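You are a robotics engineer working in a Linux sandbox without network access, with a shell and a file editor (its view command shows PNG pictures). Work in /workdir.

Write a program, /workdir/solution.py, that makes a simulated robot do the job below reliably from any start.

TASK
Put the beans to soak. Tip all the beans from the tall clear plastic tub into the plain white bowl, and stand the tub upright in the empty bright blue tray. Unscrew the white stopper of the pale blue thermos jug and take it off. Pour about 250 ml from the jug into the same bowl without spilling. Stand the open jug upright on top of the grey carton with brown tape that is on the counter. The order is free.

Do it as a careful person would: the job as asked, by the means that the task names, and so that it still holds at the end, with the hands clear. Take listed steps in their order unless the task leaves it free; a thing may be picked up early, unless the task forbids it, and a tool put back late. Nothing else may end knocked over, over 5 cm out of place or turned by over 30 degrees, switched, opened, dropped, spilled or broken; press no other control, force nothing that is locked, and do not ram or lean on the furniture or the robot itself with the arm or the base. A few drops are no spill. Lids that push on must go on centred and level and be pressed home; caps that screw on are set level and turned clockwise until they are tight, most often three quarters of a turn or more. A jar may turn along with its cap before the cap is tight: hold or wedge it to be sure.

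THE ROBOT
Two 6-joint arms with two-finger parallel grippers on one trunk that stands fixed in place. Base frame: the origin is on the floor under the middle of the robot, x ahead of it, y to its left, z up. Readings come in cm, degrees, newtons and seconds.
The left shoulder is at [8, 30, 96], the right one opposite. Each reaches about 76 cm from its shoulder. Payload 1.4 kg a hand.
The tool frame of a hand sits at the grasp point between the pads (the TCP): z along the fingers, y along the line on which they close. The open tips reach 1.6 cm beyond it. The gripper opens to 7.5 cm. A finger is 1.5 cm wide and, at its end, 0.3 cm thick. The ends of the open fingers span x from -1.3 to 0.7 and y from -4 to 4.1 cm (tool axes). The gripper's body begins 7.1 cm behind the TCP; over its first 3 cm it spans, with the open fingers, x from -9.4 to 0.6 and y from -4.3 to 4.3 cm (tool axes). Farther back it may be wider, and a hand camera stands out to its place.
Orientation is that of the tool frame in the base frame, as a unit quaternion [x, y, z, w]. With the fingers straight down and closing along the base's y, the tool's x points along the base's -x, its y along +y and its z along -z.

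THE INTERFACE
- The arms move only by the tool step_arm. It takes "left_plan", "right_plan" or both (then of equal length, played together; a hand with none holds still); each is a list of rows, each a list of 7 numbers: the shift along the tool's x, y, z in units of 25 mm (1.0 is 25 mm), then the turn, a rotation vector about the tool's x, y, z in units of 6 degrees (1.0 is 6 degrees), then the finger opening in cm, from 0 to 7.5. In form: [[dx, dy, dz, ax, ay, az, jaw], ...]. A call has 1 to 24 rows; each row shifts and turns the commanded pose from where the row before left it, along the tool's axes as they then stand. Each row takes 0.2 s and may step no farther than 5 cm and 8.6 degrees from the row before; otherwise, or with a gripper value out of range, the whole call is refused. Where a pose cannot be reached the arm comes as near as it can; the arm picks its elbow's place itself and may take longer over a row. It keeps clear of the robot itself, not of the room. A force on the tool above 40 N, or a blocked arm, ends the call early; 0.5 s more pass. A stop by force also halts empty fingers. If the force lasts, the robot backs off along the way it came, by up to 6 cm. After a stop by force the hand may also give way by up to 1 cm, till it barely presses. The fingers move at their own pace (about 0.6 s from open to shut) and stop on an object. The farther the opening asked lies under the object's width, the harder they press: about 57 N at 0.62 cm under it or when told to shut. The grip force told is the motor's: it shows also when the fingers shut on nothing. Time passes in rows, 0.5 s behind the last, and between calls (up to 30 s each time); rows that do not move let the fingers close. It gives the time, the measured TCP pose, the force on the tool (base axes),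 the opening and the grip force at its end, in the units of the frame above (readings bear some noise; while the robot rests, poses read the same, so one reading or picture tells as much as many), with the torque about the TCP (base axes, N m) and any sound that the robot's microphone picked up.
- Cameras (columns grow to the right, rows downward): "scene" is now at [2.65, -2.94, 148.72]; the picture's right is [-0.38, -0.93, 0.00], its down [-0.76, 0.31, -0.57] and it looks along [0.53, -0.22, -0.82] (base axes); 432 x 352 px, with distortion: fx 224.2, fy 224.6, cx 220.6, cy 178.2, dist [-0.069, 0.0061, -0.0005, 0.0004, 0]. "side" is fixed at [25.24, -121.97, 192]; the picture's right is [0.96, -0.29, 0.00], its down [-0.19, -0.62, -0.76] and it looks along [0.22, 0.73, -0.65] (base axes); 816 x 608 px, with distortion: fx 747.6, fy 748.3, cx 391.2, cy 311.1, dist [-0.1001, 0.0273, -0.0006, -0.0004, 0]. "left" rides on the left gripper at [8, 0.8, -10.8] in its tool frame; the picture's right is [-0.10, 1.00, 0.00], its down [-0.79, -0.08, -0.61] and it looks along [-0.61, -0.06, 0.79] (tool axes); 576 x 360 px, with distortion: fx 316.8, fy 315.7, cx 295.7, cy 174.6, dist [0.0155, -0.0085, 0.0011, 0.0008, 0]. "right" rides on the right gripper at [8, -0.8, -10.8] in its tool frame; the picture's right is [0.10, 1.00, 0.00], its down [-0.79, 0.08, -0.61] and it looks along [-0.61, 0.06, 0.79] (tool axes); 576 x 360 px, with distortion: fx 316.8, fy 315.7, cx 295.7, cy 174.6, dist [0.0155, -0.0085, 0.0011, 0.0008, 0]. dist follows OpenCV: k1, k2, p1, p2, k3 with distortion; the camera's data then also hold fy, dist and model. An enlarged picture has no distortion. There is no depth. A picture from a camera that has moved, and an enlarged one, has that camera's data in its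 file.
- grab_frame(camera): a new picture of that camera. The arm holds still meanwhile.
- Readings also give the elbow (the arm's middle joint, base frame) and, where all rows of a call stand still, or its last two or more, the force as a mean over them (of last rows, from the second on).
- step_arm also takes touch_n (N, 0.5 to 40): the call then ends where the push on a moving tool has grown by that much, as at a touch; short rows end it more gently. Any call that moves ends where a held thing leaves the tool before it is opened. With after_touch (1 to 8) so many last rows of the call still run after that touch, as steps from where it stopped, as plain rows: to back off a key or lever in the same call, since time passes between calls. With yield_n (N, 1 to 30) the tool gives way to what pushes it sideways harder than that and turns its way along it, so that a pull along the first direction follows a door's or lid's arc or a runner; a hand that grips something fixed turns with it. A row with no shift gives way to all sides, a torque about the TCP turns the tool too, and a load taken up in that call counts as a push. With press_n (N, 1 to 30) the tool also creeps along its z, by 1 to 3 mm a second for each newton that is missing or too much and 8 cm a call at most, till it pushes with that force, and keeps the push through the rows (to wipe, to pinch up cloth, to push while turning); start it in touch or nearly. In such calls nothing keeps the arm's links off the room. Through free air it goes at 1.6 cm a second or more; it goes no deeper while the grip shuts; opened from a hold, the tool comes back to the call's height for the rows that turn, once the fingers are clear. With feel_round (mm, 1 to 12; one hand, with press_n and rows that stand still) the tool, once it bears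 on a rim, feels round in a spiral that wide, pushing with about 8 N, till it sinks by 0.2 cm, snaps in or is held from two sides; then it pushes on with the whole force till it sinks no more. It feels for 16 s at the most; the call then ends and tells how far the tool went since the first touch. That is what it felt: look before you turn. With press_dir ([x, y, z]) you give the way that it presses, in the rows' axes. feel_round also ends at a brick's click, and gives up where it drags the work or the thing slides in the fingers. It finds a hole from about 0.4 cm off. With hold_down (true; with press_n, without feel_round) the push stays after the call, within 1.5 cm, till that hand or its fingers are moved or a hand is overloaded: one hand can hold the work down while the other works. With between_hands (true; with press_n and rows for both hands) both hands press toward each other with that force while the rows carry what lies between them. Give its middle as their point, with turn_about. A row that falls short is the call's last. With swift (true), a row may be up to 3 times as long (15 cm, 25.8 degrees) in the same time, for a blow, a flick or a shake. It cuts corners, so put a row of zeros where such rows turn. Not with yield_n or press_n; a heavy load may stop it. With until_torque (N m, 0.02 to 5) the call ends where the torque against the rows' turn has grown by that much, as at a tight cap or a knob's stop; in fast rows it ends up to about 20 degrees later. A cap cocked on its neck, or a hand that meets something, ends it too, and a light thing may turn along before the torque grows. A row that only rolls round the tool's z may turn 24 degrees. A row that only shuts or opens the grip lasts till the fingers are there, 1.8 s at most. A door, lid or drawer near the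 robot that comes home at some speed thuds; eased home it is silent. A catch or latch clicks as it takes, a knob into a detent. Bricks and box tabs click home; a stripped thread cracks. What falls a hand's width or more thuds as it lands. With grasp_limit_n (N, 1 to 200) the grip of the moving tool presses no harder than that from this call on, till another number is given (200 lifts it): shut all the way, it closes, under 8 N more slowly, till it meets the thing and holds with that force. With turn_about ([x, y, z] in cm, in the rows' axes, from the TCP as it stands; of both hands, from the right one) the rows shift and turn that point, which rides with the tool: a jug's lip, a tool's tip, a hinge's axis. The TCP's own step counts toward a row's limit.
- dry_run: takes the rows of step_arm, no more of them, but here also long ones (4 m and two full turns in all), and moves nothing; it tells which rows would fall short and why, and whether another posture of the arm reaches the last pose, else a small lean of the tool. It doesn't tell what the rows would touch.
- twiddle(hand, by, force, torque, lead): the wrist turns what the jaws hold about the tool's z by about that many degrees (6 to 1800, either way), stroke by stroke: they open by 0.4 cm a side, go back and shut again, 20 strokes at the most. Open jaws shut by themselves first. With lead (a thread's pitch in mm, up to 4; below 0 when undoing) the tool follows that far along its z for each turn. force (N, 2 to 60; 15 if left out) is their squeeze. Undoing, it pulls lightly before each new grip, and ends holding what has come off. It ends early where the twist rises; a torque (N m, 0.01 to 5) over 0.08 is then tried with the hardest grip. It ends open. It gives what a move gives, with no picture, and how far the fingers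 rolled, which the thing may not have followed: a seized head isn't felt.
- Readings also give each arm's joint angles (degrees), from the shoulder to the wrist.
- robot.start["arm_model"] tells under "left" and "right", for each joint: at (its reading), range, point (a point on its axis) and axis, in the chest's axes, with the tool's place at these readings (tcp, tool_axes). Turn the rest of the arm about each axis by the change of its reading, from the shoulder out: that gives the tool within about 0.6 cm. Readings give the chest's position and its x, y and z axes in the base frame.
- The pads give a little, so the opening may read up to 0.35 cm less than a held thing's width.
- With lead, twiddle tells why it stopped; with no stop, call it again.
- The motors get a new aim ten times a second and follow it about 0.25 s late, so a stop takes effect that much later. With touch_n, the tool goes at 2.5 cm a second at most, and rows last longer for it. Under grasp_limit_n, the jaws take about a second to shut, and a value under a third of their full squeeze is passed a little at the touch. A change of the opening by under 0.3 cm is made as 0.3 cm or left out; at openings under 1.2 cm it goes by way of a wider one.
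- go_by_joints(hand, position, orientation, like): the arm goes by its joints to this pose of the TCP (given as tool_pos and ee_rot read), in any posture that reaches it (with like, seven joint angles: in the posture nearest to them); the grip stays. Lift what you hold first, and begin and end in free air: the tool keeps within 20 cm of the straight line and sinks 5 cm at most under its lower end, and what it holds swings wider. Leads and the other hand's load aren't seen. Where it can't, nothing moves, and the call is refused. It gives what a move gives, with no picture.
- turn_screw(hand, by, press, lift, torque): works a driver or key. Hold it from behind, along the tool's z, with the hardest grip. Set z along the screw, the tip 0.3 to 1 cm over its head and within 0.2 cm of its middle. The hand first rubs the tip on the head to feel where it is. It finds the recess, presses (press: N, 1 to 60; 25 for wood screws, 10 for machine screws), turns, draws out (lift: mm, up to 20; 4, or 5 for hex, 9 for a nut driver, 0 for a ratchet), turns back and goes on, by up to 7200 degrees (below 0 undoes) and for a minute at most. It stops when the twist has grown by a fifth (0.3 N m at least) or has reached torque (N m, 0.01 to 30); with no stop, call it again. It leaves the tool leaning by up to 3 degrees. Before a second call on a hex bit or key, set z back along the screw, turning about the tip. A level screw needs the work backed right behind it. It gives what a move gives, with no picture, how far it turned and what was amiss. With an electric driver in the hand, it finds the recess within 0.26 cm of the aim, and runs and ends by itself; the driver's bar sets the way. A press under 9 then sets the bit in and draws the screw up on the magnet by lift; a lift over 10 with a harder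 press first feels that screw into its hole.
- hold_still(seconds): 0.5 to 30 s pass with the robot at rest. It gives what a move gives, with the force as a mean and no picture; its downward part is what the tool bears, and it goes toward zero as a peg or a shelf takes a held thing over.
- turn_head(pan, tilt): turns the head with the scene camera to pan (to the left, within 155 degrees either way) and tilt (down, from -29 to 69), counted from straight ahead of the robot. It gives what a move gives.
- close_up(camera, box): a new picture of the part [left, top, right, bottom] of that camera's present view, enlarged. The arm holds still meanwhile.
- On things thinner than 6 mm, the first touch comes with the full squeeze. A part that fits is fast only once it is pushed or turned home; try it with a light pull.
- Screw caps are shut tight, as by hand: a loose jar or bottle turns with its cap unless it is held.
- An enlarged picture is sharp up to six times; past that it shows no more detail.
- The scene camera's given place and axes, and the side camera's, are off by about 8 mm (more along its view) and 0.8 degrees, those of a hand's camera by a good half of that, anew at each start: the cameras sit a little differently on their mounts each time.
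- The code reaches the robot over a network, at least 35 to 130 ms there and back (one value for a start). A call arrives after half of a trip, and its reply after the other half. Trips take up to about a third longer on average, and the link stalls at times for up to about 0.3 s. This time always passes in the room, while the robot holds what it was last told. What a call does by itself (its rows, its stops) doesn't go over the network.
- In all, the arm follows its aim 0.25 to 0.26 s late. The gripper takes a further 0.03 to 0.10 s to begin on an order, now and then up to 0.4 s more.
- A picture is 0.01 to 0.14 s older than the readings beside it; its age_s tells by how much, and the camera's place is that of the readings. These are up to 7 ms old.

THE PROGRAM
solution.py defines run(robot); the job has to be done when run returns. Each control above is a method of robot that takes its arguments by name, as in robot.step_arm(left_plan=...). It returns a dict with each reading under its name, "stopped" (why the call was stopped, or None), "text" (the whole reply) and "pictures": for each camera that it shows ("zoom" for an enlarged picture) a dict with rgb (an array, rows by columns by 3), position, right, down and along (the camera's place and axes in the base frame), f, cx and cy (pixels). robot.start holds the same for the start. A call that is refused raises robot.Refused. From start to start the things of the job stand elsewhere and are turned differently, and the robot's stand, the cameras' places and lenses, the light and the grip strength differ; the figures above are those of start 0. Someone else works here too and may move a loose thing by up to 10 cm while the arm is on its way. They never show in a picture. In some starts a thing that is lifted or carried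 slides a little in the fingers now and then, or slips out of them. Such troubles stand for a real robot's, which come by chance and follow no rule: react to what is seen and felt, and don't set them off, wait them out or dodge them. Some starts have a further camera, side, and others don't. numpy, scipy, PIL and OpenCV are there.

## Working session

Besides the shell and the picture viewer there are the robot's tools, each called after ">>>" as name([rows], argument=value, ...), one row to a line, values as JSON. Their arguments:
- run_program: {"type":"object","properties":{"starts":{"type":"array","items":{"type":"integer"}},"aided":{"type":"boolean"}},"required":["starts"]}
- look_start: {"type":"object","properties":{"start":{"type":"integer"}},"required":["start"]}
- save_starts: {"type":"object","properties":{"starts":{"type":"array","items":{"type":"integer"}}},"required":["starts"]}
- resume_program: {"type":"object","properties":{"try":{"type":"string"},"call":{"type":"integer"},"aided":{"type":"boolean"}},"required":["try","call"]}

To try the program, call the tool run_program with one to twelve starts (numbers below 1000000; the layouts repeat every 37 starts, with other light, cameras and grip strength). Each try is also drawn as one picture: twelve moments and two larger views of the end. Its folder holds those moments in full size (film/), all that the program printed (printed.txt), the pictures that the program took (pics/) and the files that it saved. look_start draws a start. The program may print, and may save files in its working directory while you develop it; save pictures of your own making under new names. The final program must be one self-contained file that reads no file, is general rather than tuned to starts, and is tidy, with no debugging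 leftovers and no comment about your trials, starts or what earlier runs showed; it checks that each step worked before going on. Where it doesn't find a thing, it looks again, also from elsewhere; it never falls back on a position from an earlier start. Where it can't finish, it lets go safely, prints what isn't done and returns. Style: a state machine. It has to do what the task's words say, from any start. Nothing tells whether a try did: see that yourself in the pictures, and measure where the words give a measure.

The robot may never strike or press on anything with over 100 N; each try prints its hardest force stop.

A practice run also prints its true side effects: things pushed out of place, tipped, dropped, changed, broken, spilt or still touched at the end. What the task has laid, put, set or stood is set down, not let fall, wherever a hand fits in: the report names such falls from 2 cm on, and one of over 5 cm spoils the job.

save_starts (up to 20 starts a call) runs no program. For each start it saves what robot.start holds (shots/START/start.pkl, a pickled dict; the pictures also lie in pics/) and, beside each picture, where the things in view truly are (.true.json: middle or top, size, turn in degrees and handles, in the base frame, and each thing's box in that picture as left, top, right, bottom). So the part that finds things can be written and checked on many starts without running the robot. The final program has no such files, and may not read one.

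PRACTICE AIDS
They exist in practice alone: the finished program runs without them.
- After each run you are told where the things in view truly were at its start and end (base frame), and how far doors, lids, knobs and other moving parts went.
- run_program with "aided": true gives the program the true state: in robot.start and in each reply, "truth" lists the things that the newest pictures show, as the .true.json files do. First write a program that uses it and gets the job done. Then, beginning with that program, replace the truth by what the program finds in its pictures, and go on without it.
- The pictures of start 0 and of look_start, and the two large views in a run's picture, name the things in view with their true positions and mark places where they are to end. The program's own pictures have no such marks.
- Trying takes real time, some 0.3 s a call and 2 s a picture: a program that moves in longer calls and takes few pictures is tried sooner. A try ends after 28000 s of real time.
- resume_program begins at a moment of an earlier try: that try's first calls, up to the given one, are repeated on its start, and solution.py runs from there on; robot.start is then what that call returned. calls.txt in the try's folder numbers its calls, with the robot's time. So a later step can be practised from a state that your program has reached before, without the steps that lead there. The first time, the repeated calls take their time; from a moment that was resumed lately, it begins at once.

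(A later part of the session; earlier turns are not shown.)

```bash
cd /workdir; cat src/72_models.py src/74_eyes.py
```

```text
FINGER = [(-4.03, 3.75, -3.54), (-1.45, 3.75, 0.42), (-0.3, 3.75, 1.53), (0.71, 3.75, 1.38), (0.71, 4.0, 1.28),
          (0.71, 4.46, -1.32), (0.71, 5.49, -3.74)]
JUG_SHAPE = [(6.5, 1.05), (6.5, 16.7), (5.6, 18.2), (4.7, 18.8), (4.6, 19.5), (3.15, 21.2), (3.15, 24.2)]
KNOB_SHAPE = [(1.6, 24.2), (1.6, 24.6), (1.9, 25.9), (1.3, 26.35)]
SPOUT = [(2.4, 2.05), (3.55, 0.7), (3.8, 0.0), (3.55, -0.7), (2.4, -2.05)]
HANDLE = [(-6.5, 0.0, 16.55), (-10.6, 0.0, 16.2), (-11.65, 0.0, 14.8), (-11.65, 0.0, 7.7), (-10.8, 0.0, 6.4),
          (-6.5, 0.0, 4.0)]
SPOUT_GAP = 2.85 * heading(np.arange(-20.0, 21.0, 10.0)) + JUG_LIP[2] * Z


def fingers_outline(eye):
    finger = strokes(FINGER, 0.3)
    return np.concatenate([finger, finger * (1.0, -1.0, 1.0)])


def neck_outline(eye, spacing):
    (radius, low), (_, high) = JUG_SHAPE[-2:]
    rim = np.vstack([radius * heading(np.arange(45.0, 316.0, 10.0)), vector(*np.transpose(SPOUT[::-1]), 0.0)])
    turn = wrap(bearing(rim - eye) - bearing(-eye))
    parts = [strokes(np.vstack([rim, rim[:1]]) + z * Z, spacing) for z in (low, high)]
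    parts += [strokes([rim[k] + low * Z, rim[k] + high * Z], spacing / 2) for k in (turn.argmin(), turn.argmax())]
    return np.concatenate(parts)


def knob_outline(eye, spacing):
    parts = [flanks(KNOB_SHAPE, eye, spacing / 2), hoop(*KNOB_SHAPE[2], spacing), hoop(*KNOB_SHAPE[3], spacing)]
    return unhidden(np.concatenate(parts + [neck_outline(eye, spacing)]), JUG_SHAPE + KNOB_SHAPE, eye)


def top_outline(eye):
    return np.concatenate([knob_outline(eye, 0.35), unhidden(flanks(JUG_SHAPE[1:-1], eye, 0.5), JUG_SHAPE, eye)])


def handle_outline(eye):
    parts = [tube(HANDLE, HANDLE_RADIUS, eye, 0.4), flanks(JUG_SHAPE[:2], eye, 0.6)]
    return unhidden(np.concatenate(parts), JUG_SHAPE, eye)


def body_outline(eye):
    return unhidden(np.concatenate([flanks(JUG_SHAPE[:-1], eye, 0.8), hoop(*JUG_SHAPE[0], 0.8)]), JUG_SHAPE, eye)


def bare_jug_outline(eye):
    return np.concatenate([body_outline(eye), knob_outline(eye, 0.8)])


def loop_outline(eye):
    return unhidden(tube(HANDLE, HANDLE_RADIUS, eye, 0.8), JUG_SHAPE, eye)


def jug_outline(eye):
    return np.concatenate([bare_jug_outline(eye), loop_outline(eye)])


def held_jug_outline(eye):
    mouth = np.vstack([2.55 * heading(np.arange(45.0, 316.0, 10.0)), 0.83 * vector(*np.transpose(SPOUT[::-1]), 0.0)])
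    mouth = strokes(np.vstack([mouth, mouth[:1]]) + JUG_LIP[2] * Z, 0.5)
    return np.concatenate([body_outline(eye), unhidden(np.concatenate([neck_outline(eye, 0.5), mouth]), JUG_SHAPE, eye)])


def open_jug_outline(eye):
    return np.concatenate([held_jug_outline(eye), loop_outline(eye)])


def tub_outline(eye):
    foot = unhidden(hoop(*TUB_PROFILE[0], 0.6), TUB_PROFILE, eye)
    return np.concatenate([flanks(TUB_PROFILE, eye, 0.4), hoop(*TUB_PROFILE[-1], 0.5), foot])


def bowl_outline(eye):
    return hoop(BOWL_RADIUS, BOWL_HEIGHT, 0.6)


def corners(size, height):
    return vector([1.0, -1.0, -1.0, 1.0, 1.0], [1.0, 1.0, -1.0, -1.0, 1.0], 0.0) * size / 2 + height * Z


def carton_outline(eye):
    top, foot = corners(CARTON_SIZE, CARTON_SIZE[2]), corners(CARTON_SIZE, 0.0)
    lines = [top] + [[top[0] * (1, 0, 1) + side * TAPE_WIDTH * Y, top[1] * (1, 0, 1) + side * TAPE_WIDTH * Y]
                     for side in (-0.5, 0.5)]
    for k in range(4):
        middle = (foot[k] + foot[k + 1]) / 2
        if dot(eye - middle, middle) > 0:
            lines.append([top[k], foot[k], foot[k + 1], top[k + 1]])
    return np.concatenate([strokes(line, 1.2) for line in lines])


def tray_outline(eye):
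    rims = [corners(np.add(TRAY_SIZE, grown), height) for grown, height in ((0.3, 7.1), (-2.1, 7.4))]
    return np.concatenate([strokes([0.9 * a + 0.1 * b, 0.1 * a + 0.9 * b], 1.0)
                           for rim in rims for a, b in zip(rim, rim[1:])])


@dataclass
class Part:
    """An outline to be fitted, the point that it is turned about, and the least match that counts."""
    outline: callable
    middle: np.ndarray
    least_match: float


@dataclass
class Look(Part):
    """How a whole thing looks: its size, and where it has which colour (a round thing with x towards the eye)."""
    reach: float
    patches: dict
    boxy: bool = False


@dataclass
class Hold(Part):
    """A part that a hand takes: the jaw on the way in, the openings of a good grip, and the way out (back, up)."""
    thing: str
    jaw: float
    openings: tuple
    way_out: tuple
    squeeze: float = 200.0


BY_KNOB = Hold(top_outline, 24.0 * Z, 0.27, "jug", WIDE_JAW, (2.7, 4.2), (5.0, 3.0))
BY_HANDLE = Hold(handle_outline, vector(-HANDLE_REACH, 0.0, 11.0), 0.3, "jug", HANDLE_JAW, (1.0, 2.4), (STAND_OFF, 0.0))
BY_SIDES = Hold(tub_outline, 5.5 * Z, 0.3, "tub", WIDE_JAW, (5.2, 7.7), (6.0, 3.0), 20.0)
LOOKS = {
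    "jug": Look(jug_outline, 13.0 * Z, 0.4, 19.0,
                {"pale blue": vector(*grid([5.0], [-4.0, 0.0, 4.0], [4.0, 9.0, 14.0, 18.0]))}),
    "bowl": Look(bowl_outline, BOWL_HEIGHT * Z, 0.6, 14.0, {"white": ring(7.8, BOWL_HEIGHT)}),
    "tray": Look(tray_outline, 7.0 * Z, 0.6, 24.0,
                 {"bright blue": vector(*grid([-10.0, 0.0, 10.0], [-14.0, -5.0, 5.0, 14.0], [7.5]))}, True),
    "carton": Look(carton_outline, 8.0 * Z, 0.42, 20.0,
                   {"tape": vector(np.linspace(-11.0, 11.0, 9), 0.0, 9.0),
                    "light grey": vector(*grid([-10.0, -6.0, 6.0, 10.0], [-5.0, 5.0], [9.0]))}, True),
    "tub": Look(tub_outline, 5.5 * Z, 0.55, 11.0, {"milky": vector(*grid([2.5], [-1.7, 0.0, 1.7], [2.0, 6.0, 10.0]))}),
}
OPEN_JUG = replace(LOOKS["jug"], outline=open_jug_outline)
HELD_JUG = replace(LOOKS["jug"], outline=held_jug_outline, least_match=0.42)

# log(blue / red), log(green / red) and log(brightness), and how far each may be off
COLOURS = {
    "pale blue": ((0.16, 0.13, 5.1), (0.1, 0.09, 0.5)),
    "white": ((0.0, 0.0, 5.5), (0.09, 0.08, 0.25)),
    "bright blue": ((0.78, 0.49, 5.0), (0.25, 0.18, 0.6)),
    "tape": ((-0.75, -0.19, 4.9), (0.22, 0.1, 0.4)),
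    "light grey": ((0.02, 0.03, 5.35), (0.09, 0.08, 0.35)),
    "milky": ((-0.05, -0.04, 4.85), (0.12, 0.1, 0.3)),
    "beans": ((-0.75, -0.7, 3.8), (0.25, 0.25, 0.5)),
    "counter": ((-0.43, -0.41, 4.5), (0.2, 0.18, 0.7)),
}


def likeness(view, colour):
    """How much each pixel is like the colour, from 0 to 1."""
    red, green, blue = np.moveaxis(np.log(cv2.GaussianBlur(view.rgb, (0, 0), 0.8) + 5.0), -1, 0)
    tones = np.dstack([blue - red, green - red, (red + green + blue) / 3.0])
    middle, spread = COLOURS[colour]
    return np.exp(-0.5 * length((tones - middle) / spread) ** 2).astype(np.float32)


def candidates(view, look, places):
    """Poses at the places where the wide picture looks most like the thing, the best first."""
    if look.boxy:
        poses = (shift(places[:, None]) @ spin(Z, np.arange(0.0, 180.0, 10.0))).reshape(-1, 4, 4)
    else:
        poses = shift(places) @ spin(Z, bearing(view.eye - places))
    scores = np.mean([view.read(likeness(view, colour), view.pixels(carried(poses, points))).mean(-1)
                      for colour, points in look.patches.items()], 0)
    keep = np.argsort(-scores)[:2500]
    poses, scores = poses[keep], scores[keep]
    eye = vector(0.0 if look.boxy else 50.0, 0.0, view.eye[2] - COUNTER)
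    scores *= 0.15 + view.match(poses, look.outline(eye), 2.0)
    found = []
    while len(found) < 3 and scores.max() > 0.08:
        found.append(poses[np.argmax(scores)])
        scores[length(origin(poses) - origin(found[-1])) < 8.0] = 0.0
    return found


def turned_jug(view, look, pose):
    """The jug's pose turned to match its handle; the dark gap in the spout helps where the handle is hidden."""
    turns = np.arange(0.0, 360.0, 3.0)
    poses = pose @ spin(Z, turns)
    outlines = [look.outline(view.eye_of(p)) for p in poses]
    scores = np.array([(view.match(p[None], o, 2.0)[0] - 0.25) * len(o) for p, o in zip(poses, outlines)])
    near = abs(wrap(turns - turns[np.argmax(scores)])) < 35.0
    scores -= 12.0 * np.log(view.brightness(carried(poses, SPOUT_GAP)) + 20.0)
    return poses[near][np.argmax(scores[near])]


class Eyes:
    """Finds things with the head camera, and steers the hands by their own cameras."""

    def __init__(self, robot):
        self.robot = robot
        self.mounts = {camera: np.eye(4) for camera in ("scene", "left", "right")}
        self.wide = View(robot.start["pictures"]["scene"])
        self.floor_plan = None
        self.clutter = []

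    # ------------------------------------------------------------ the cameras

    def take(self, camera):
        return View(self.robot.grab_frame(camera=camera)["pictures"][camera], self.mounts[camera])

    def remount(self, camera, view, correction):
        """From now on, move the camera as the correction moves this view."""
        self.mounts[camera] = self.mounts[camera] @ inverse(view.pose) @ correction @ view.pose

    def calibrate(self, arm):
        """Find how a hand's camera sits on its mount, from the open fingers that it sees at the start."""
        view = View(self.robot.start["pictures"][arm.hand])
        seen, match = view.fit(fingers_outline, arm.pose, (1.2, 1.2, 1.2, 0.0, 0.0, 0.0))
        if match > 0.35:
            self.remount(arm.hand, view, arm.pose @ inverse(seen))

    def level(self, feet):
        """Correct the head camera by the feet of things that all stand on the counter; gives the correction."""
        eye, along = self.wide.eye, self.wide.pose[:3, 2]
        doubt = np.array([0.014, 0.014, 0.9])
        slopes = doubt * vector(feet[:, 1] - eye[1], eye[0] - feet[:, 0], along[2])
        fix = doubt * np.linalg.solve(slopes.T @ slopes + 0.4 ** 2 * np.eye(3), slopes.T @ (COUNTER - feet[:, 2]))
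        correction = shift(eye + fix[2] * along) @ twist(np.degrees([fix[0], fix[1], 0.0])) @ shift(-eye)
        self.remount("scene", self.wide, correction)
        return correction

    def glance(self):
        self.wide = self.take("scene")

    def face(self, point):
        way = point - self.wide.eye
        tilt = math.degrees(math.atan2(-way[2], length(way[:2])))
        self.robot.turn_head(pan=float(bearing(way)), tilt=min(tilt, 65.0))
        self.glance()

    def close_up(self, point, reach):
        """An enlarged picture of what lies within that reach of the point."""
        if not self.wide.shows(point, 0.8 * reach * self.wide.focal[0] / length(point - self.wide.eye)):
            self.face(point)
        rim = point + reach * np.vstack([self.wide.pose[:3, :2].T, -self.wide.pose[:3, :2].T])
        pixels = np.clip(self.wide.pixels(rim), 0, self.wide.size - 1)
        reply = self.robot.close_up(camera="scene", box=[int(v) for v in (*pixels.min(0), *pixels.max(0))])
        return View(reply["pictures"]["zoom"], self.mounts["scene"])

    # ------------------------------------------------------------ finding things

    def inspect(self, look, pose, spread):
        """The pose near the given one at which a close look shows the thing, and the match."""
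        return self.close_up(placed(pose, look.middle), look.reach).fit(look.outline, pose, spread, look.middle)

    def scan(self, look, places):
        """The best pose near any of the places, and its match."""
        spread, fits = (4.0, 4.0, 3.0, 2.0, 2.0, 8.0), [(None, 0.0)]
        for pose in candidates(self.wide, look, places):
            view = self.close_up(placed(pose, look.middle), look.reach)
            if look.outline in (jug_outline, open_jug_outline):
                pose = turned_jug(view, look, view.fit(bare_jug_outline, pose, spread, look.middle)[0])
            fits.append(view.fit(look.outline, pose, spread, look.middle))
        return max(fits, key=lambda fit: fit[1])

    def search(self, look, places):
        """The pose of a thing near one of the places, or None. Looks again with the head turned, if need be."""
        self.glance()
        for aside in (0.0, 35.0, -35.0, None):
            pose, match = self.scan(look, places)
            if match > look.least_match:
                return pose
            if aside is not None:
                self.face(places.mean(0) + aside * Y)
        return None

    def standing(self, look, pose, floor=COUNTER):
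        """The thing seen at that pose, moved along the line of sight until it stands on the floor."""
        ray = placed(pose, look.middle) - self.wide.eye
        at = self.wide.eye + ray * (floor + look.middle[2] - self.wide.eye[2]) / ray[2] - look.middle
        return Thing(at, float(bearing(pose[:3, 0])))

    def sight(self, arm, pose, reach):
        """Where the hand's camera sees the thing that it expects at the pose, or None."""
        view, part = self.take(arm.hand), arm.hold
        view.eye -= arm.bias
        seen, match = view.fit(part.outline, pose, (reach, reach, reach, 8.0, 8.0, 6.0), part.middle)
        near = length(placed(seen, part.middle) - placed(pose, part.middle)) < 4.5
        return seen if near and match > part.least_match else None

    # ------------------------------------------------------------ the rest of the counter

    def chart(self, things):
        """Note where the counter is bare or covered only by the known things, and where tall clutter stands."""
        self.face(np.mean([thing.at for thing in things.values()], 0) - 8.0 * X)
        view = self.wide
        mask = (likeness(view, "counter") > 0.1).astype(np.uint8)
        for name, thing in things.items():
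            for x, y, low, high, radius, hx, hy, yaw in solids_of(name, thing):
                box = carried(shift((x, y, 0.0)) @ spin(Z, math.degrees(yaw)), corners((2 * hx, 2 * hy, 0.0), 0.0))
                points = box[:, None] + np.vstack([ring(radius + 1.5, low), ring(radius + 1.5, high)])
                cv2.fillConvexPoly(mask, cv2.convexHull(view.pixels(points.reshape(-1, 3)).astype(np.int32)), 1)
        mask = cv2.medianBlur(mask, 5).astype(np.float32)
        self.floor_plan, self.clutter = (view, mask), []
        for way in np.arange(-75.0, 76.0, 3.0):
            feet = vector(*view.eye[:2], COUNTER) + scaled(np.arange(36.0, 110.0), heading(way))
            hidden = view.read(1.0 - mask, view.pixels(feet[:, None] + scaled(np.arange(12.0), Z))).mean(-1) > 0.9
            hidden &= (feet[:, 0] > COUNTER_EDGE + 10.0) & (feet[:, 0] < 90.0)
            if hidden.any():
                middle = feet[hidden.argmax()] + 9.0 * heading(way)
                self.clutter.append(solid(middle, COUNTER, COUNTER + 22.0, 3.5, (5.5, 0.0), way))

    def bare(self, places, radius):
        view, mask = self.floor_plan
        probes = places[:, None] + np.vstack([ring(radius, 0.0), ring(radius / 2, 0.0, 5)])
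        return view.read(mask, view.pixels(probes)).min(-1) > 0.5

    # ------------------------------------------------------------ what is in the vessels

    def is_open(self, jug):
        """Whether the jug's mouth is dark, where the stopper would be white."""
        view = self.close_up(jug.at + JUG_LIP[2] * Z, 10.0)
        return view.brightness(jug.at + ring(1.0, JUG_LIP[2])) < 100.0

    def bowl_view(self, bowl):
        """A close look at the bowl, and where its foot is in that picture."""
        look = LOOKS["bowl"]
        view = self.close_up(bowl.at + 5.0 * Z, 12.0)
        pose, match = view.fit(look.outline, bowl.pose, (2.0, 2.0, 0.0, 0.0, 0.0, 0.0), look.middle)
        if match < 0.35:
            raise Setback("the bowl is not where it was")
        return view, origin(pose)

    def water_in(self, bowl):
        """Millilitres in the bowl, from the height at which its far wall turns darker and bluer."""
        view, foot = self.bowl_view(bowl)
        step = 0.04
        heights = np.arange(BOWL_INSIDE[0][1], 7.5, step)
        radii = radius_at(BOWL_INSIDE, heights)
        ways = heading(bearing(foot - view.eye) + np.arange(-115.0, 116.0, 3.0))
        wall = foot + scaled(radii[:, None], ways) + scaled(heights[:, None], Z)
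        tones = view.read(np.log(cv2.GaussianBlur(view.rgb, (0, 0), 0.8) + 10.0), view.pixels(wall))
        red, _, blue = np.moveaxis(tones[8:] - tones[:-8], -1, 0)
        scores = (np.clip(red / 0.1, -1.0, 1.0) + np.clip((red - blue) / 0.04, -1.0, 1.0)).mean(-1) / 2
        return float(math.pi * step * np.sum(radii[:scores.argmax() + 4] ** 2)) if scores.max() > 0.35 else 0.0

    def beans_in_bowl(self, bowl):
        """Whether a dark heap lies in the white bowl."""
        view, foot = self.bowl_view(bowl)
        return view.brightness(foot + ring(1.5, 3.0)) < 0.75 * view.brightness(foot + ring(8.3, 7.4, 36))

    def beans_in_tub(self, tub):
        """Whether beans show in the tub, which is held with its mouth towards the head."""
        radius, height = TUB_PROFILE[-1]
        view = self.close_up(placed(tub, height * Z), 9.0)
        mouth, match = view.fit(lambda eye: hoop(radius, height, 0.3), tub, (3.5, 3.5, 3.5, 0.0, 0.0, 0.0), height * Z)
        inside = np.vstack([ring(r, height, round(40 * r)) for r in np.arange(0.2, radius - 0.8, 0.15)])
        beans = view.read(likeness(view, "beans"), view.pixels(carried(mouth, inside))) > 0.3
        return match > 0.4 and beans.mean() > 0.012
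```

```bash
cd /workdir; cat src/80_job.py
```

```text
# ---------------------------------------------------------------- the job

PLACES = vector(*grid(np.arange(COUNTER_EDGE + 2.0, 101.0, 1.5), np.arange(-90.0, 75.0, 1.5), [COUNTER]))
STEPS = {"stopper": "the stopper is not off the jug", "water": "the bowl does not hold the water",
         "jug": "the jug does not stand on the carton", "beans": "the beans are not all in the bowl",
         "tub": "the tub does not stand in the tray"}
MOST_SETBACKS = 7           # for each errand: the survey, the jug and the tub
THREAD_TURN = 400.0         # the stopper stays in its thread for at least this turn


class Job:
    """The state machine. Each state does one step, checks it, and returns the next state."""

    def __init__(self, robot):
        self.arms = Arm(robot, "left"), Arm(robot, "right")
        self.holder = self.turner = self.tipper = None
        self.eyes = Eyes(robot)
        self.things = {}
        self.done = dict.fromkeys(STEPS, False)
        self.errand = "survey"
        self.setbacks, self.visits = Counter(), Counter()
        self.unscrewed = 0.0

    def run(self):
        state = self.unfold
        while state:
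            self.visits[state.__name__] += 1
            try:
                state = state()
            except Setback as setback:
                print(f"{state.__name__}: {setback}")
                state = self.after_setback(state)
        for step, complaint in STEPS.items():
            if not self.done[step]:
                print("Not done:", complaint)

    def after_setback(self, state):
        """Try again with what is still in the hand; else let go and take a fresh look."""
        self.setbacks[self.errand] += 1
        if self.setbacks[self.errand] > MOST_SETBACKS + 2:
            return None
        carrying = any(arm.load.name and arm.gripping for arm in self.arms)
        repeatable = (self.stow_stopper, self.pour_water, self.place_jug, self.tip_beans, self.place_tub)
        if carrying and state in repeatable and self.setbacks[self.errand] < MOST_SETBACKS:
            return state
        return self.let_go

    # ------------------------------------------------------------ keeping track of the things

    def look_of(self, name):
        return OPEN_JUG if name == "jug" and self.done["stopper"] else LOOKS[name]

    def solids(self, arm, *skip):
        """What the arm has to keep clear of: the things but those named, the clutter, and the other arm."""
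        found = [s for name, thing in self.things.items() if name not in skip for s in solids_of(name, thing)]
        for other in self.arms:
            if other is not arm and not other.parked:
                found += other.as_solids(other.pose, other.opening)
        return found + self.eyes.clutter

    def round_about(self, name):
        at = self.things[name].at
        return at + vector(*grid(*[np.arange(-13.5, 13.6, 1.5)] * 2, [0.0]))

    def seek(self, name, places):
        pose = self.eyes.search(self.look_of(name), places)
        if pose is None:
            raise Setback(f"the {name} is not to be seen")
        return pose

    def locate(self, name):
        """Find a thing in plain view anew, round the place where it was."""
        pose = self.seek(name, self.round_about(name))
        self.things[name] = self.eyes.standing(self.look_of(name), pose, self.things[name].at[2])
        return self.things[name]

    def refresh(self, name):
        """Look whether a thing, which may be partly hidden, has been moved, and note its new place."""
        look, old = self.look_of(name), self.things[name]
        staying = self.eyes.inspect(look, old.pose, (1.2, 1.2, 1.0, 2.0, 2.0, 3.0))[1]
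        self.eyes.glance()
        pose, match = self.eyes.scan(look, self.round_about(name))
        if match < max(staying + 0.05, 0.75 * look.least_match):
            return False
        self.things[name] = self.eyes.standing(look, pose, old.at[2])
        return length(self.things[name].at - old.at) > 2.0

    def confirm(self, name):
        if self.refresh(name):
            raise Setback(f"the {name} has been moved")

    def watch(self, arm, turn):
        """Correct the arm by where the head camera sees the jug in it, and the grip by up to that turn."""
        for reach in (3.0, 6.0):
            seen, match = self.eyes.inspect(HELD_JUG, arm.held, (reach, reach, reach, turn, turn, turn / 2))
            if match > HELD_JUG.least_match:
                grip = origin(arm.pose)
                turned = shift(grip) @ twist(rotvec(seen @ inverse(arm.held))) @ shift(-grip) @ arm.held
                arm.load.pose = inverse(arm.pose) @ turned
                arm.correct(placed(seen, HELD_JUG.middle) - placed(turned, HELD_JUG.middle))
                return

    def regauge(self, arm):
        """Note how the tub now sits in the fingers, as the hand's camera sees it."""
        arm.check_grip()
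        seen = self.eyes.sight(arm, arm.held, 2.0)
        if seen is not None:
            arm.load.pose = inverse(arm.pose) @ seen

    # ------------------------------------------------------------ shared moves

    def steer(self, arm, reach):
        """Correct the arm by where its own camera sees the part that it reaches for."""
        pose, middle = self.things[arm.hold.thing].pose, arm.hold.middle
        seen = self.eyes.sight(arm, pose, reach)
        if seen is None:
            raise Setback(f"the {arm.hand} hand does not see the {arm.hold.thing}")
        arm.correct(placed(pose, middle) - placed(seen, middle))

    def close_in(self, arm, grasp, stops):
        """Bring the open hand to the grasp, steering at each stop (how far back next, and how far to search)."""
        for back, reach in stops:
            arm.settle(0.4, 2)
            self.steer(arm, reach)
            arm.glide(backed(grasp, back), 1.2)
        for _ in range(2):
            arm.settle()
            self.steer(arm, 1.5)
            if length(origin(arm.pose) - origin(grasp)) < 0.5:
                return
            arm.hop(grasp)

    def reach_for(self, arm, hold, grasp):
        arm.jaw = hold.jaw
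        arm.travel(backed(grasp, STAND_OFF, 1.5), self.solids(arm))
        self.confirm(hold.thing)
        arm.hold = hold
        self.close_in(arm, grasp, [(5.0, 4.0), (0.0, 2.0)])

    def pinch_knob(self, arm):
        """Shut the hand on the knob. A narrow grip has only its top, a wide one has the jug's neck."""
        arm.set_jaw(0.0)
        for _ in range(2):
            if 2 * KNOB_RADIUS - 0.25 < arm.opening < BY_KNOB.openings[1]:
                break
            rise = 0.7 if arm.opening > 2 * KNOB_RADIUS else -0.5
            arm.set_jaw(WIDE_JAW)
            arm.hop(shift(rise * Z) @ arm.goal)
            arm.settle(0.25)
            arm.set_jaw(0.0)
        arm.check_grip()
        arm.relax()

    def withdraw(self, arm):
        """Open the hand, note where its load is left, and go home."""
        if arm.load.name:
            at = origin(arm.held)
            on_carton = within(self.things["carton"], CARTON_SIZE, at)
            floor = COUNTER + (CARTON_SIZE[2] if on_carton else 0.0)
            self.things[arm.load.name] = Thing(vector(at[0], at[1], floor), float(bearing(arm.held[:3, 0])))
            arm.load = NO_LOAD
        if arm.hold:
            arm.relax()
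            arm.set_jaw(arm.hold.jaw)
            start, way_out, arm.hold = arm.goal, arm.hold.way_out, None
            arm.glide(backed(start, 2.5, way_out[1] / 6.0), 1.0)
            arm.glide(backed(start, *way_out), 1.0)
        if not arm.parked:
            arm.trim = np.zeros(6)
            arm.travel(arm.home, self.solids(arm))
            arm.correct(arm.bias)
            arm.hop(arm.home)

    # ------------------------------------------------------------ states: finding out what to do

    def unfold(self):
        for arm in self.arms:
            self.eyes.calibrate(arm)
            arm.unfold()
        return self.survey

    def survey(self):
        """Find all things, and choose the hand that reaches both the bowl and the carton with the jug."""
        poses = {name: self.seek(name, PLACES) for name in LOOKS}
        correction = self.eyes.level(origin(np.stack(list(poses.values()))))
        self.eyes.glance()
        self.things = {name: self.eyes.standing(LOOKS[name], correction @ pose) for name, pose in poses.items()}
        self.eyes.chart(self.things)
        costs = []
        for arm in self.arms:
            load, solids = jug_load(np.eye(4), handle_grasp(arm, np.eye(4))), self.solids(arm, "jug")
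            lighter = replace(load, weight=JUG_WEIGHT - WANTED_ML / 100.0)
            costs.append(pour_options(arm, load, self.things["bowl"], solids, self.eyes.wide.eye)[1].min()
                         + carton_options(arm, lighter, self.things["carton"], solids)[1].min())
        self.holder, self.turner = self.arms[::1 if costs[0] < costs[1] + 0.3 else -1]
        return self.choose

    def review(self):
        """With the hands clear, look how everything stands."""
        for name in ("bowl", "carton", "tray"):
            self.refresh(name)
        thing = self.locate(self.errand)
        if self.errand == "jug":
            self.done["stopper"] = self.eyes.is_open(thing)
            self.done["jug"] = thing.at[2] > COUNTER + 1.0 and within(self.things["carton"], CARTON_SIZE, thing.at, 3.0)
            self.refresh("tub")
        else:
            self.done["tub"] = within(self.things["tray"], TRAY_FLOOR, thing.at)
        return self.choose

    def choose(self):
        """The water goes first, as it is measured in the empty bowl."""
        for errand, state in (("jug", self.turn_jug), ("tub", self.take_tub)):
            if not self.done[errand] and self.setbacks[errand] < MOST_SETBACKS and self.visits[state.__name__] < 12:
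                self.errand = errand
                return state
        return None

    def let_go(self):
        """Put back what is still in the hands, and clear them away."""
        for arm in sorted(self.arms, key=lambda arm: arm is self.holder):
            if arm.load.name and arm.gripping:
                goal = arm.load.tool_at(arm.source)
                arm.travel(shift(2.5 * Z) @ goal, self.solids(arm, "jug"))
                arm.land(goal)
            self.withdraw(arm)
        if self.errand == "survey":
            return self.survey
        return self.review if self.setbacks[self.errand] <= MOST_SETBACKS else self.choose

    # ------------------------------------------------------------ states: the jug

    def turn_jug(self):
        """Carry the jug by its knob until one hand can take its handle and the other its stopper."""
        arm, jug, solids = self.holder, self.things["jug"], self.solids(self.holder, "jug")
        if self.done["stopper"] or hold_cost(arm, self.turner, jug.at[None], np.array([jug.yaw]), solids)[0] < 1.2:
            return self.hold_jug
        grasp, path = plan_jug_move(arm, self.turner, jug, solids, self.eyes.bare)
        self.reach_for(arm, BY_KNOB, grasp)
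        self.pinch_knob(arm)
        arm.lift(jug_load(jug.pose, arm.pose, 10.0), 2.5)
        arm.weigh()
        for pose in path[1:]:
            arm.check_grip()
            arm.glide(arm.load.tool_at(shift(2.5 * Z) @ pose), 3.0, 6.0)
            arm.source = pose
        arm.land(arm.load.tool_at(path[-1]))
        self.withdraw(arm)
        return self.review

    def hold_jug(self):
        arm = self.holder
        self.reach_for(arm, BY_HANDLE, handle_grasp(arm, self.things["jug"].pose))
        arm.set_jaw(0.0)
        arm.check_grip()
        arm.relax(3)
        return self.lift_jug if self.done["stopper"] else self.unscrew

    def unscrew(self):
        """Turn the stopper stroke by stroke, in the end with a pull, until it comes up."""
        arm, jug = self.turner, self.things["jug"]
        pitch, first, last = plan_strokes(arm, jug.at, self.solids(arm, "jug") + solids_of("jug", jug)[3:])
        start, drift = (first + last) / 2, np.zeros(3)
        self.reach_for(arm, BY_KNOB, knob_grasp(jug.at, start, pitch))
        for _ in range(round(1100.0 / (last - first))):
            self.pinch_knob(arm)
            self.holder.feel()
            gripped, anchor = arm.pose, placed(inverse(self.holder.pose), origin(arm.pose))
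            self.unscrewed += last - start
            pull = 2.5 if self.unscrewed > THREAD_TURN else 0.5
            t = fractions(math.ceil((last - start) / 6.0))
            turning = shift(jug.at + scaled(t, drift + pull * Z)) @ spin(Z, t * (last - start)) @ shift(-jug.at)
            arm.follow(turning @ gripped)
            if self.stopper_rise(anchor) > 1.3:
                arm.glide(shift(1.5 * Z) @ turning[-3] @ gripped, 0.5)
                if self.stopper_rise(anchor) > 2.4 and arm.gripping:
                    arm.source = shift(jug.at + (KNOB_TOP - STOPPER_HEIGHT) * Z)
                    arm.load = Load("stopper", inverse(gripped) @ arm.source, STOPPER_POINTS)
                    arm.glide(shift(2.5 * Z) @ arm.goal, 0.8)
                    return self.stow_stopper
            drift += (origin(arm.pose) - origin(arm.goal)) * (1.0, 1.0, 0.0)
            start = first
            arm.relax(2)
            arm.set_jaw(WIDE_JAW)
            arm.glide(backed(knob_grasp(jug.at, last, pitch), 3.0, 1.8))
            arm.follow(backed(knob_grasp(jug.at, last + fractions(12) * (first - last), pitch), 3.0, 1.8))
            arm.glide(backed(knob_grasp(jug.at, first, pitch), 3.0, 0.5))
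            self.close_in(arm, knob_grasp(jug.at, first, pitch), [(0.0, 2.0)])
        raise Setback("the stopper does not come loose")

    def stopper_rise(self, anchor):
        """How far the turning hand has risen over the anchor, a point that rides with the holding hand."""
        self.holder.feel()
        return origin(self.turner.pose)[2] - placed(self.holder.pose, anchor)[2]

    def stow_stopper(self):
        arm = self.turner
        arm.check_grip()
        goal = plan_stopper_place(arm, arm.load, self.solids(arm), self.eyes.bare)
        arm.travel(backed(goal, 0.0, 5.0), self.solids(arm))
        arm.check_grip()
        arm.land(goal)
        self.withdraw(arm)
        self.done["stopper"] = self.eyes.is_open(self.things["jug"])
        if not self.done["stopper"]:
            raise Setback("the stopper is still in the jug")
        return self.lift_jug

    def lift_jug(self):
        arm = self.holder
        for name in ("bowl", "carton"):
            self.refresh(name)
        arm.lift(jug_load(self.things.pop("jug").pose, arm.pose, 10.0), 3.0)
        arm.weigh()
        arm.check_grip()
        self.watch(arm, 9.0)
        return self.place_jug if self.done["water"] else self.pour_water

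    def pour_water(self):
        """Tilt the jug, ever more slowly, until the water in the bowl is enough."""
        arm = self.holder
        self.refresh("bowl")
        bowl = self.things["bowl"]
        paths, costs = pour_options(arm, arm.load, bowl, self.solids(arm), self.eyes.wide.eye)
        jugs = paths[cheapest(costs, "the jug does not reach the bowl")] @ arm.load.pose

        def tilted(deg):
            k = min(np.searchsorted(JUG_TILTS, deg, "right"), len(jugs) - 1)
            t = (deg - JUG_TILTS[k - 1]) / (JUG_TILTS[k] - JUG_TILTS[k - 1])
            return arm.load.tool_at(blend(jugs[k - 1], jugs[k], np.array([t]))[0])

        arm.travel(shift(2.0 * Z) @ tilted(JUG_TILTS[0]), self.solids(arm))
        arm.settle(0.5, 2)
        self.watch(arm, 4.0)
        self.confirm("bowl")
        tilt = JUG_TILTS[0]
        before = water = self.eyes.water_in(bowl)
        try:
            while water < WANTED_ML and tilt < JUG_TILTS[-1]:
                if water < before + 20.0:
                    tilt += np.interp(tilt, (70.0, 86.0), (7.0, 1.3))
                else:
                    tilt += 1.0 if water < 0.45 * WANTED_ML else 0.4
                arm.hop(tilted(tilt))
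                arm.check_grip()
                water = self.eyes.water_in(bowl)
        finally:
            for deg in np.linspace(tilt, JUG_TILTS[0], 6)[1:] if arm.gripping else ():
                arm.hop(tilted(deg))
        arm.robot.hold_still(seconds=3.0)
        water = self.eyes.water_in(bowl)
        arm.load.weight -= (water - before) / 100.0
        if water < WANTED_ML - 30.0:
            raise Setback(f"only {water:.0f} ml are in the bowl")
        print(f"The bowl holds {water:.0f} ml.")
        self.done["water"] = True
        return self.place_jug

    def place_jug(self):
        arm = self.holder
        tools, costs = carton_options(arm, arm.load, self.things["carton"], self.solids(arm))
        goal = tools[cheapest(costs, "the jug does not reach the carton")] @ arm.load.pose
        arm.travel(arm.load.tool_at(shift(6.0 * Z) @ goal), self.solids(arm))
        arm.check_grip()
        arm.weigh()
        self.confirm("carton")
        for _ in range(2):
            arm.settle(0.5, 2)
            self.watch(arm, 9.0)
            arm.glide(arm.load.tool_at(shift(3.5 * Z) @ goal), 3.0, 6.0)
        arm.check_grip()
        arm.land(arm.load.tool_at(goal))
        self.withdraw(arm)
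        return self.review

    # ------------------------------------------------------------ states: the tub

    def take_tub(self):
        tub, solids = self.locate("tub"), self.solids(None, "tub")
        uses = [lambda arm, load: tipping_options(arm, load, self.things["bowl"], solids),
                lambda arm, load: tray_options(arm, load, self.things["tray"], solids)]
        arm, grasp = plan_tub_grasp(self.arms, tub, uses, solids)
        self.tipper = arm
        self.reach_for(arm, BY_SIDES, grasp)
        arm.set_jaw(0.0)
        arm.check_grip()
        arm.relax()
        arm.lift(tub_load(shift(self.things.pop("tub").at) @ spin(Z, yaw_of(arm.pose)), arm.pose), 5.0)
        return self.place_tub if self.done["beans"] else self.tip_beans

    def tip_beans(self):
        arm = self.tipper
        self.regauge(arm)
        paths, costs = tipping_options(arm, arm.load, self.things["bowl"], self.solids(arm))
        path = paths[cheapest(costs, "the tub does not reach the bowl")] @ arm.load.pose
        arm.travel(arm.load.tool_at(shift(1.5 * Z) @ path[0]), self.solids(arm))
        self.regauge(arm)
        self.confirm("bowl")
        tools = arm.load.tool_at(path)
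        arm.glide(tools[0])
        arm.settle(0.4, 2)
        arm.follow(blend(tools[:-1], tools[1:], fractions(6)).reshape(-1, 4, 4))
        arm.follow(tools[[-2, -2, -1, -1, -1] * 3])
        arm.load.weight = 0.3
        arm.follow(blend(tools[:0:-1], tools[-2::-1], fractions(2)).reshape(-1, 4, 4))
        return self.check_beans

    def check_beans(self):
        """Show the inside of the tub to the head camera, and look for the heap in the bowl."""
        arm = self.tipper
        tools, costs = showing_options(arm, arm.load, self.eyes.wide.eye, self.solids(arm))
        arm.travel(tools[cheapest(costs, "the tub cannot be shown")], self.solids(arm))
        self.regauge(arm)
        self.done["beans"] = not self.eyes.beans_in_tub(arm.held)
        return self.place_tub if self.done["beans"] or self.visits["check_beans"] > 2 else self.tip_beans

    def place_tub(self):
        arm = self.tipper
        self.refresh("tray")
        paths, costs = tray_options(arm, arm.load, self.things["tray"], self.solids(arm))
        path = paths[cheapest(costs, "the tub does not reach the tray")] @ arm.load.pose
        arm.travel(arm.load.tool_at(path[0]), self.solids(arm))
        arm.settle(0.4, 2)
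        self.regauge(arm)
        self.confirm("tray")
        arm.glide(arm.load.tool_at(path[1]))
        arm.land(arm.load.tool_at(path[2]))
        self.withdraw(arm)
        self.done["beans"] &= self.eyes.beans_in_bowl(self.things["bowl"])
        return self.review


def run(robot):
    Job(robot).run()
```

```bash
cd /workdir; cat src/95_truth.py src/96_aided.py vis.py lg.py; cat fake.py
```

```text
def things_from(T):
    out = {}
    foot = lambda t: np.array([*t.get('centre', t.get('top'))[:2], COUNTER])
    for name, key in (('bean tub', 'tub'), ('noodle bowl', 'bowl'), ('spare straw carton', 'carton'), ('blue tray', 'tray')):
        if name in T: out[key] = Thing(foot(T[name]), T[name].get('yaw', 0.0))
    if 'thermos jug' in T:
        j = T['thermos jug']; out['jug'] = Thing(foot(j) - 3.0 * heading(j['yaw']), wrap(j['yaw'] + 180.0))
        out['jug'].at[2] = j['centre'][2] - 12.1
    return out


import pickle, traceback, time, os, re
np.set_printoptions(precision=1, suppress=True, linewidth=220)
LOG = open('log.txt', 'w', buffering=1)
def say(*a): print(*a, file=LOG)
JOB = []; LAST = {'T': {}}; SEEN = {}; KINDS = set()
def tr(r): return {t['name']: t for t in r.get('truth') or []}
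TRUE = {'jug': 'thermos jug', 'tub': 'bean tub', 'bowl': 'noodle bowl', 'tray': 'blue tray', 'carton': 'spare straw carton'}
def brief(*names):
    return ' '.join(f"{n.split()[-1]} {t.get('centre', t.get('top'))} y{t.get('yaw', 0):.0f} t{t.get('tilt', 0)}" for n, t in LAST['T'].items() if n in names)
def keep(tag, **extra):
    keep.n = getattr(keep, 'n', 0) + 1
    os.makedirs('data', exist_ok=True)
    r = LAST['pic']; cam, pic = next(iter(r['pictures'].items())); pic = dict(pic); rgb = pic.pop('rgb')
    pic['png'] = cv2.imencode('.png', rgb)[1].tobytes()
    job = JOB[0]
    pickle.dump(dict(tag=tag, pic=pic, truth=r.get('truth'), mount=job.eyes.mounts[LAST['cam']], t=LAST.get('t'), clutter=job.eyes.clutter,
                     arms={a.hand: dict(pose=a.pose, bias=a.bias, opening=a.opening, load=a.load.pose, weight=a.load.weight) for a in job.arms},
                     things={n: (t.at, t.yaw) for n, t in job.things.items()}, **extra), open(f'data/{keep.n:03d}_{tag}.pkl', 'wb'))
    return keep.n
class Spy:
    def __init__(self, robot): self.robot = robot; self.start = robot.start; self.Refused = robot.Refused; self.n = 0
    def __getattr__(self, name):
        f = getattr(self.robot, name)
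        def call(**kw):
            r = f(**kw); self.n += 1; LAST['n'] = self.n
            if 't' in r: LAST['t'] = r['t']
            if name in ('grab_frame', 'close_up'): LAST.update(pic=r, cam=kw['camera'])
            if r.get('truth'): LAST['T'] = tr(r)
            busy = {a.load.name for a in JOB[0].arms} | {a.hold.thing for a in JOB[0].arms if a.hold and a.jaw == 0}
            for n, t in tr(r).items():
                at = np.array(t.get('centre', t.get('top')), float); key = {v: k for k, v in TRUE.items()}.get(n, n)
                if key in busy or 'stopper' in n: SEEN.pop(n, None); continue
                if n in SEEN and length(SEEN[n] - at) > 0.5 and 'centre' in t and 'size' in t: say('     MOVED', self.n, n, SEEN[n], '->', at, 't', t.get('tilt')); SEEN[n] = at
                SEEN.setdefault(n, at)
            if name in ('step_arm', 'go_by_joints', 'hold_still'):
                for l in r.get('text', '').split('\n'):
                    if l.strip() and not re.match(r'(t|left_|right_|chest|head pan|truth|camera|picture|scene|side|left|right)\S*( \S+){0,2}:', l):
                        k = re.sub(r'[-\d.]+', '', l)[:40]
                        if k not in KINDS or re.search('short|clear|sound|thud|stop|left the|slip|slid', l): say('     NOTE', self.n, name, l[:260])
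                        KINDS.add(k)
                notes = [(k, r[k]) for k in r if 'reach' in k or 'sound' in k or 'heard' in k or 'clear' in k or 'micro' in k]
                if notes: say('     NOTE', self.n, name, notes)
            return r
        return call
DEPTH = [0]
def logged(name):
    f = getattr(Arm, name)
    def g(self, *a, **k):
        DEPTH[0] += 1
        try: return f(self, *a, **k)
        finally:
            DEPTH[0] -= 1
            if not DEPTH[0]:
                say(f" [{LAST.get('n')} {LAST.get('t', 0):.0f}] {self.hand[0]} {name} at {origin(self.pose)} err {origin(self.pose) - origin(self.goal)} {np.round(rotvec(self.pose @ inverse(self.goal)))} W {self.load.weight:.1f} op {self.opening}")
    setattr(Arm, name, g)
for _n in ('hop', 'follow', 'glide', 'travel', 'settle', 'relax', 'set_jaw', 'lift', 'weigh', 'land', 'unfold'): logged(_n)
_fit = View.fit
def fit(self, model, pose, *a, **k):
    out = _fit(self, model, pose, *a, **k); LAST['fit'] = out; p, m = out
    name = {jug_outline: 'jug', open_jug_outline: 'jug', held_jug_outline: 'jug', tub_outline: 'tub', bowl_outline: 'bowl', tray_outline: 'tray', carton_outline: 'carton'}.get(model)
    if name and LAST.get('cam') == 'scene' and not LAST.get('quiet'):
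        th = things_from(LAST['T']).get(name); n = keep('zoom_' + name, guess=pose, seen=p, match=m, model=model.__name__)
        say(f'   #{n} inspect {name} m{m:.2f} {origin(p)} y{bearing(p[:3, 0]):.0f} t{tilt_of(p):.1f} guess {origin(p) - origin(pose)} t{tilt_of(pose):.1f} true', f'{th.at} y{th.yaw:.0f} t{LAST["T"][TRUE[name]].get("tilt")}' if th else '')
    return out
View.fit = fit
_standing = Eyes.standing
def standing(self, look, pose, floor=COUNTER):
    out = _standing(self, look, pose, floor); say('   standing', look.outline.__name__[:-8], out.at, round(out.yaw)); return out
Eyes.standing = standing
_sight = Eyes.sight
def sight(self, arm, pose, reach):
    part = arm.hold; name = {top_outline: 'knob', handle_outline: 'handle', tub_outline: 'tub'}[part.outline]
    out = _sight(self, arm, pose, reach)
    p, m = LAST['fit']; n = keep(f'{arm.hand}_{name}', guess=pose, seen=p, match=m)
    R = spin(Z, -yaw_of(arm.pose))[:3, :3]
    say(f'   #{n} sight {name} m{m:.2f} off {R @ (placed(p, part.middle) - placed(pose, part.middle))} rot {np.round(R @ rotvec(p @ inverse(pose)))} bias {arm.bias}', brief(TRUE[part.thing], 'thermos stopper'))
    return out
Eyes.sight = sight
_glance = Eyes.glance
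def glance(self):
    _glance(self); keep('wide')
Eyes.glance = glance
def told(name):
    f = getattr(Eyes, name)
    def g(self, x):
        LAST['quiet'] = True; out = None
        try:
            out = f(self, x); return out
        finally:
            LAST['quiet'] = False; h = JOB[0].holder
            say(f'   #{keep(name, seen=LAST["fit"][0])} {name} {out if not isinstance(out, float) else round(out)} m{LAST["fit"][1]:.2f} tilt {tilt_of(h.goal @ h.load.pose):.1f}/{tilt_of(h.held):.1f}', brief('thermos jug') if name == 'water_in' else '')
    setattr(Eyes, name, g)
for _n in ('is_open', 'water_in', 'beans_in_bowl', 'beans_in_tub'): told(_n)
_rise = Job.stopper_rise
def stopper_rise(self, anchor):
    out = _rise(self, anchor); say(f'   rise {out:.1f} holder {origin(self.holder.pose)} q {np.round(self.turner.solve(self.turner.pose))}', brief('thermos jug', 'thermos stopper')); return out
Job.stopper_rise = stopper_rise
_after = Job.after_setback
def after_setback(self, state):
    say('!! SETBACK', state.__name__, traceback.format_exc().strip().split('\n')[-1].split('Setback:')[-1]); return _after(self, state)
Job.after_setback = after_setback
def state_logged(name):
    f = getattr(Job, name)
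    def g(self):
        say('==', name, LAST.get('n'), 't%.0f' % LAST.get('t', 0), 'real %.0f' % (time.time() - T0)); return f(self)
    g.__name__ = name; setattr(Job, name, g)
for _n in 'unfold survey review let_go turn_jug hold_jug unscrew stow_stopper lift_jug pour_water place_jug take_tub tip_beans check_beans place_tub'.split(): state_logged(_n)
T0 = time.time()
def run(robot):
    job = Job(Spy(robot)); JOB.append(job)
    try: job.run(); say('== end', LAST.get('n'), 't%.0f' % LAST.get('t', 0), job.done)
    except Exception:
        say(traceback.format_exc()); print(traceback.format_exc()[-300:])
import glob,pickle,cv2,numpy as np,time
np.set_printoptions(precision=2,suppress=True,linewidth=200)
src=''.join(open(f).read() for n in (10,20,30,40,50,70,72,74,95) for f in glob.glob(f'/workdir/src/{n}_*.py'))
exec(compile(src,'all','exec'))
from dd import rd
from mont import mont
from layouts import lay
def draw(view,items,s=1,dots=False):
    im=cv2.resize(np.clip(view.rgb,0,255).astype(np.uint8)[:,:,::-1],None,fx=s,fy=s,interpolation=cv2.INTER_CUBIC).copy()
    for pose,model,col in items:
        o=model(carried(inverse(pose),view.eye[None])[0]) if callable(model) else model
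        a,b=[(view.pixels(carried(pose,o[:,k]))+.5)*s-.5 for k in (0,1)]
        for p,q in zip(a,b):
            p,q=p+(q-p)*.25,p+(q-p)*.75
            if abs(p).max()<5000: cv2.line(im,tuple(np.round(p*16).astype(int)),tuple(np.round(q*16).astype(int)),col,1,cv2.LINE_AA,4)
    return im
def label(im,t):
    cv2.putText(im,t,(3,14),0,.45,(0,0,0),3); cv2.putText(im,t,(3,14),0,.45,(0,255,255),1); return im
def vw(f):
    d=rd(f); v=View(d['pic'],d['mount']); h=d['tag'].split('_')[0]
    if h in d['arms']: v.eye-=d['arms'][h]['bias']
    return d,v
def ff(run,*ns): return [glob.glob(f'/workdir/runs/{run}/data/{n:03d}_*')[0] for n in ns]
def world(run,n=None):
    """things and eyes as charted in the survey of that run"""
    fs=sorted(glob.glob(f'/workdir/runs/{run}/data/*wide*'))
    for f in fs:
        d,v=vw(f)
        if d['things']: break
    e=Eyes.__new__(Eyes); e.wide=v; e.face=lambda p:None
    th={n:Thing(*t) for n,t in d['things'].items()}; e.chart(th); return th,e
def room(th,e,*skip): return [s for n,t in th.items() if n not in skip for s in solids_of(n,t)]+e.clutter
import sys,re,glob
# lg.py run [state..] [-g pattern] : compact log of these states
a=sys.argv[1:]; pat=None
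if '-g' in a: k=a.index('-g'); pat=a[k+1]; a=a[:k]+a[k+2:]
for run in sorted(glob.glob(f'/workdir/runs/{a[0]}')):
  want=a[1:]; on=not want; print('#####',run[14:])
  for l in open(f'{run}/log.txt'):
    if l.startswith('=='): on=(not want) or l.split()[1] in want
    if on and (not l.startswith('  File') and not l.startswith('    ') and not l.startswith('Traceback') or 'NOTE' in l) and (not pat or re.search(pat,l)):
        l=re.sub(r'(?<!m)(?<![\d])(\d+\.\d)\d+',r'\1',l); l=re.sub(r'\s+',' ',l).replace('[ ','[').replace(' ]',']'); l=re.sub(r'(\d)\.(?=[ \]])',r'\1',l); l=re.sub(r'-0(?=[ \]])','0',l)
        if l.strip(): print(l.strip()[:220])
"""kinematic stand-in robot for catching plain bugs"""
import sys,os,numpy as np,pickle
from layouts import lay
os.makedirs('/tmp/fk/'+sys.argv[1],exist_ok=True); os.chdir('/tmp/fk/'+sys.argv[1])
exec(open('/workdir/solution.py').read())
class Robot:
    class Refused(Exception): pass
    def __init__(s,i):
        s.start,s.T=lay(i); s.t=0; s.p={}
        for h in('left','right'):
            T=shift(s.start[h+'_tool_pos']); T[:3,:3]=Rotation.from_quat(s.start[h+'_ee_rot']).as_matrix(); s.p[h]=T
        s.j={'left':7.5,'right':7.5}
    def rep(s):
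        r=dict(t=s.t,stopped=None,truth=list(s.T.values()))
        for h,T in s.p.items():
            a=JOB[0].arms[h=='right']; T=a.goal
            r.update({h+'_tool_pos':(origin(T)+a.bias).tolist(),h+'_ee_rot':Rotation.from_matrix(T[:3,:3]).as_quat().tolist(),h+'_opening':s.j[h],h+'_wrist_force':[0,0,0]})
        return r
    def step_arm(s,left_plan=None,right_plan=None,**k):
        h='left' if left_plan else 'right'; rows=left_plan or right_plan; assert len(rows)<=24
        for r in rows:
            assert np.linalg.norm(r[:3])<=2 and np.linalg.norm(r[3:6])<=8.6/6; s.t+=.2; s.j[h]=r[6]
        s.t+=.6; return s.rep()
    def go_by_joints(s,hand,position,orientation,like):
        s.t+=.9; s.pend=hand; r=s.rep(); f=sys._getframe(2); T=f.f_locals['goal']; a=f.f_locals['self']
        r.update({hand+'_tool_pos':(origin(T)+a.bias).tolist(),hand+'_ee_rot':Rotation.from_matrix(T[:3,:3]).as_quat().tolist()}); return r
    def turn_head(s,pan,tilt): return s.rep()
    def hold_still(s,seconds): s.t+=seconds; return s.rep()
    def grab_frame(s,camera): return dict(pictures={camera:s.start['pictures'][camera]},truth=list(s.T.values()))
    def close_up(s,camera,box): return dict(pictures={'zoom':s.start['pictures'][camera]},truth=list(s.T.values()))
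r=Robot(int(sys.argv[1])); TH=things_from(r.T)
def ffit(self,model,pose,*a,**k):
    LAST['fit']=(pose,.9); return pose,.9
View.fit=ffit
NAME=lambda look:look.outline.__name__[:-8].split('_')[-1]
Eyes.search=lambda self,look,places:(JOB[0].things.get(NAME(look)) or TH[NAME(look)]).pose
Eyes.scan=lambda self,look,places:(None,0.)
Arm.gripping=property(lambda s:s.hold is not None)
def face(self,p): self.glance()
_chart=Eyes.chart
def chart(self,things):
    _chart(self,things); k=r.T.get('kettle switch'); k=np.array(k.get('centre',k.get('top'))) if k else np.array([61.6,-60,0])
    self.clutter=[solid((k[0]+11,k[1]+1.9),85,107,10.), solid((60,k[1]-35),85,107,1.,(30,5))]
Eyes.chart=chart; Eyes.bare=lambda self,at,r:np.ones(len(at),bool)
Eyes.is_open=lambda self,j:'stopper' in JOB[0].things
W=[0]
def wi(self,b): W[0]=max(W[0],(tilt_of(JOB[0].holder.held)-89)*30); return W[0]
Eyes.water_in=wi; Eyes.beans_in_tub=lambda s,t:False; Eyes.beans_in_bowl=lambda s,t:True
Job.stopper_rise=lambda s,a:3. if s.unscrewed>560 else 0.
Job.pinch_knob=lambda s,a:a.set_jaw(0.)
keep=lambda *a,**k:0
t0=time.time(); run(r); print(sys.argv[1],JOB[0].holder.hand,'sim %.0f calls %d cpu %.0f'%(r.t,LAST['n'],time.time()-t0),dict(JOB[0].visits)['turn_jug'])
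```

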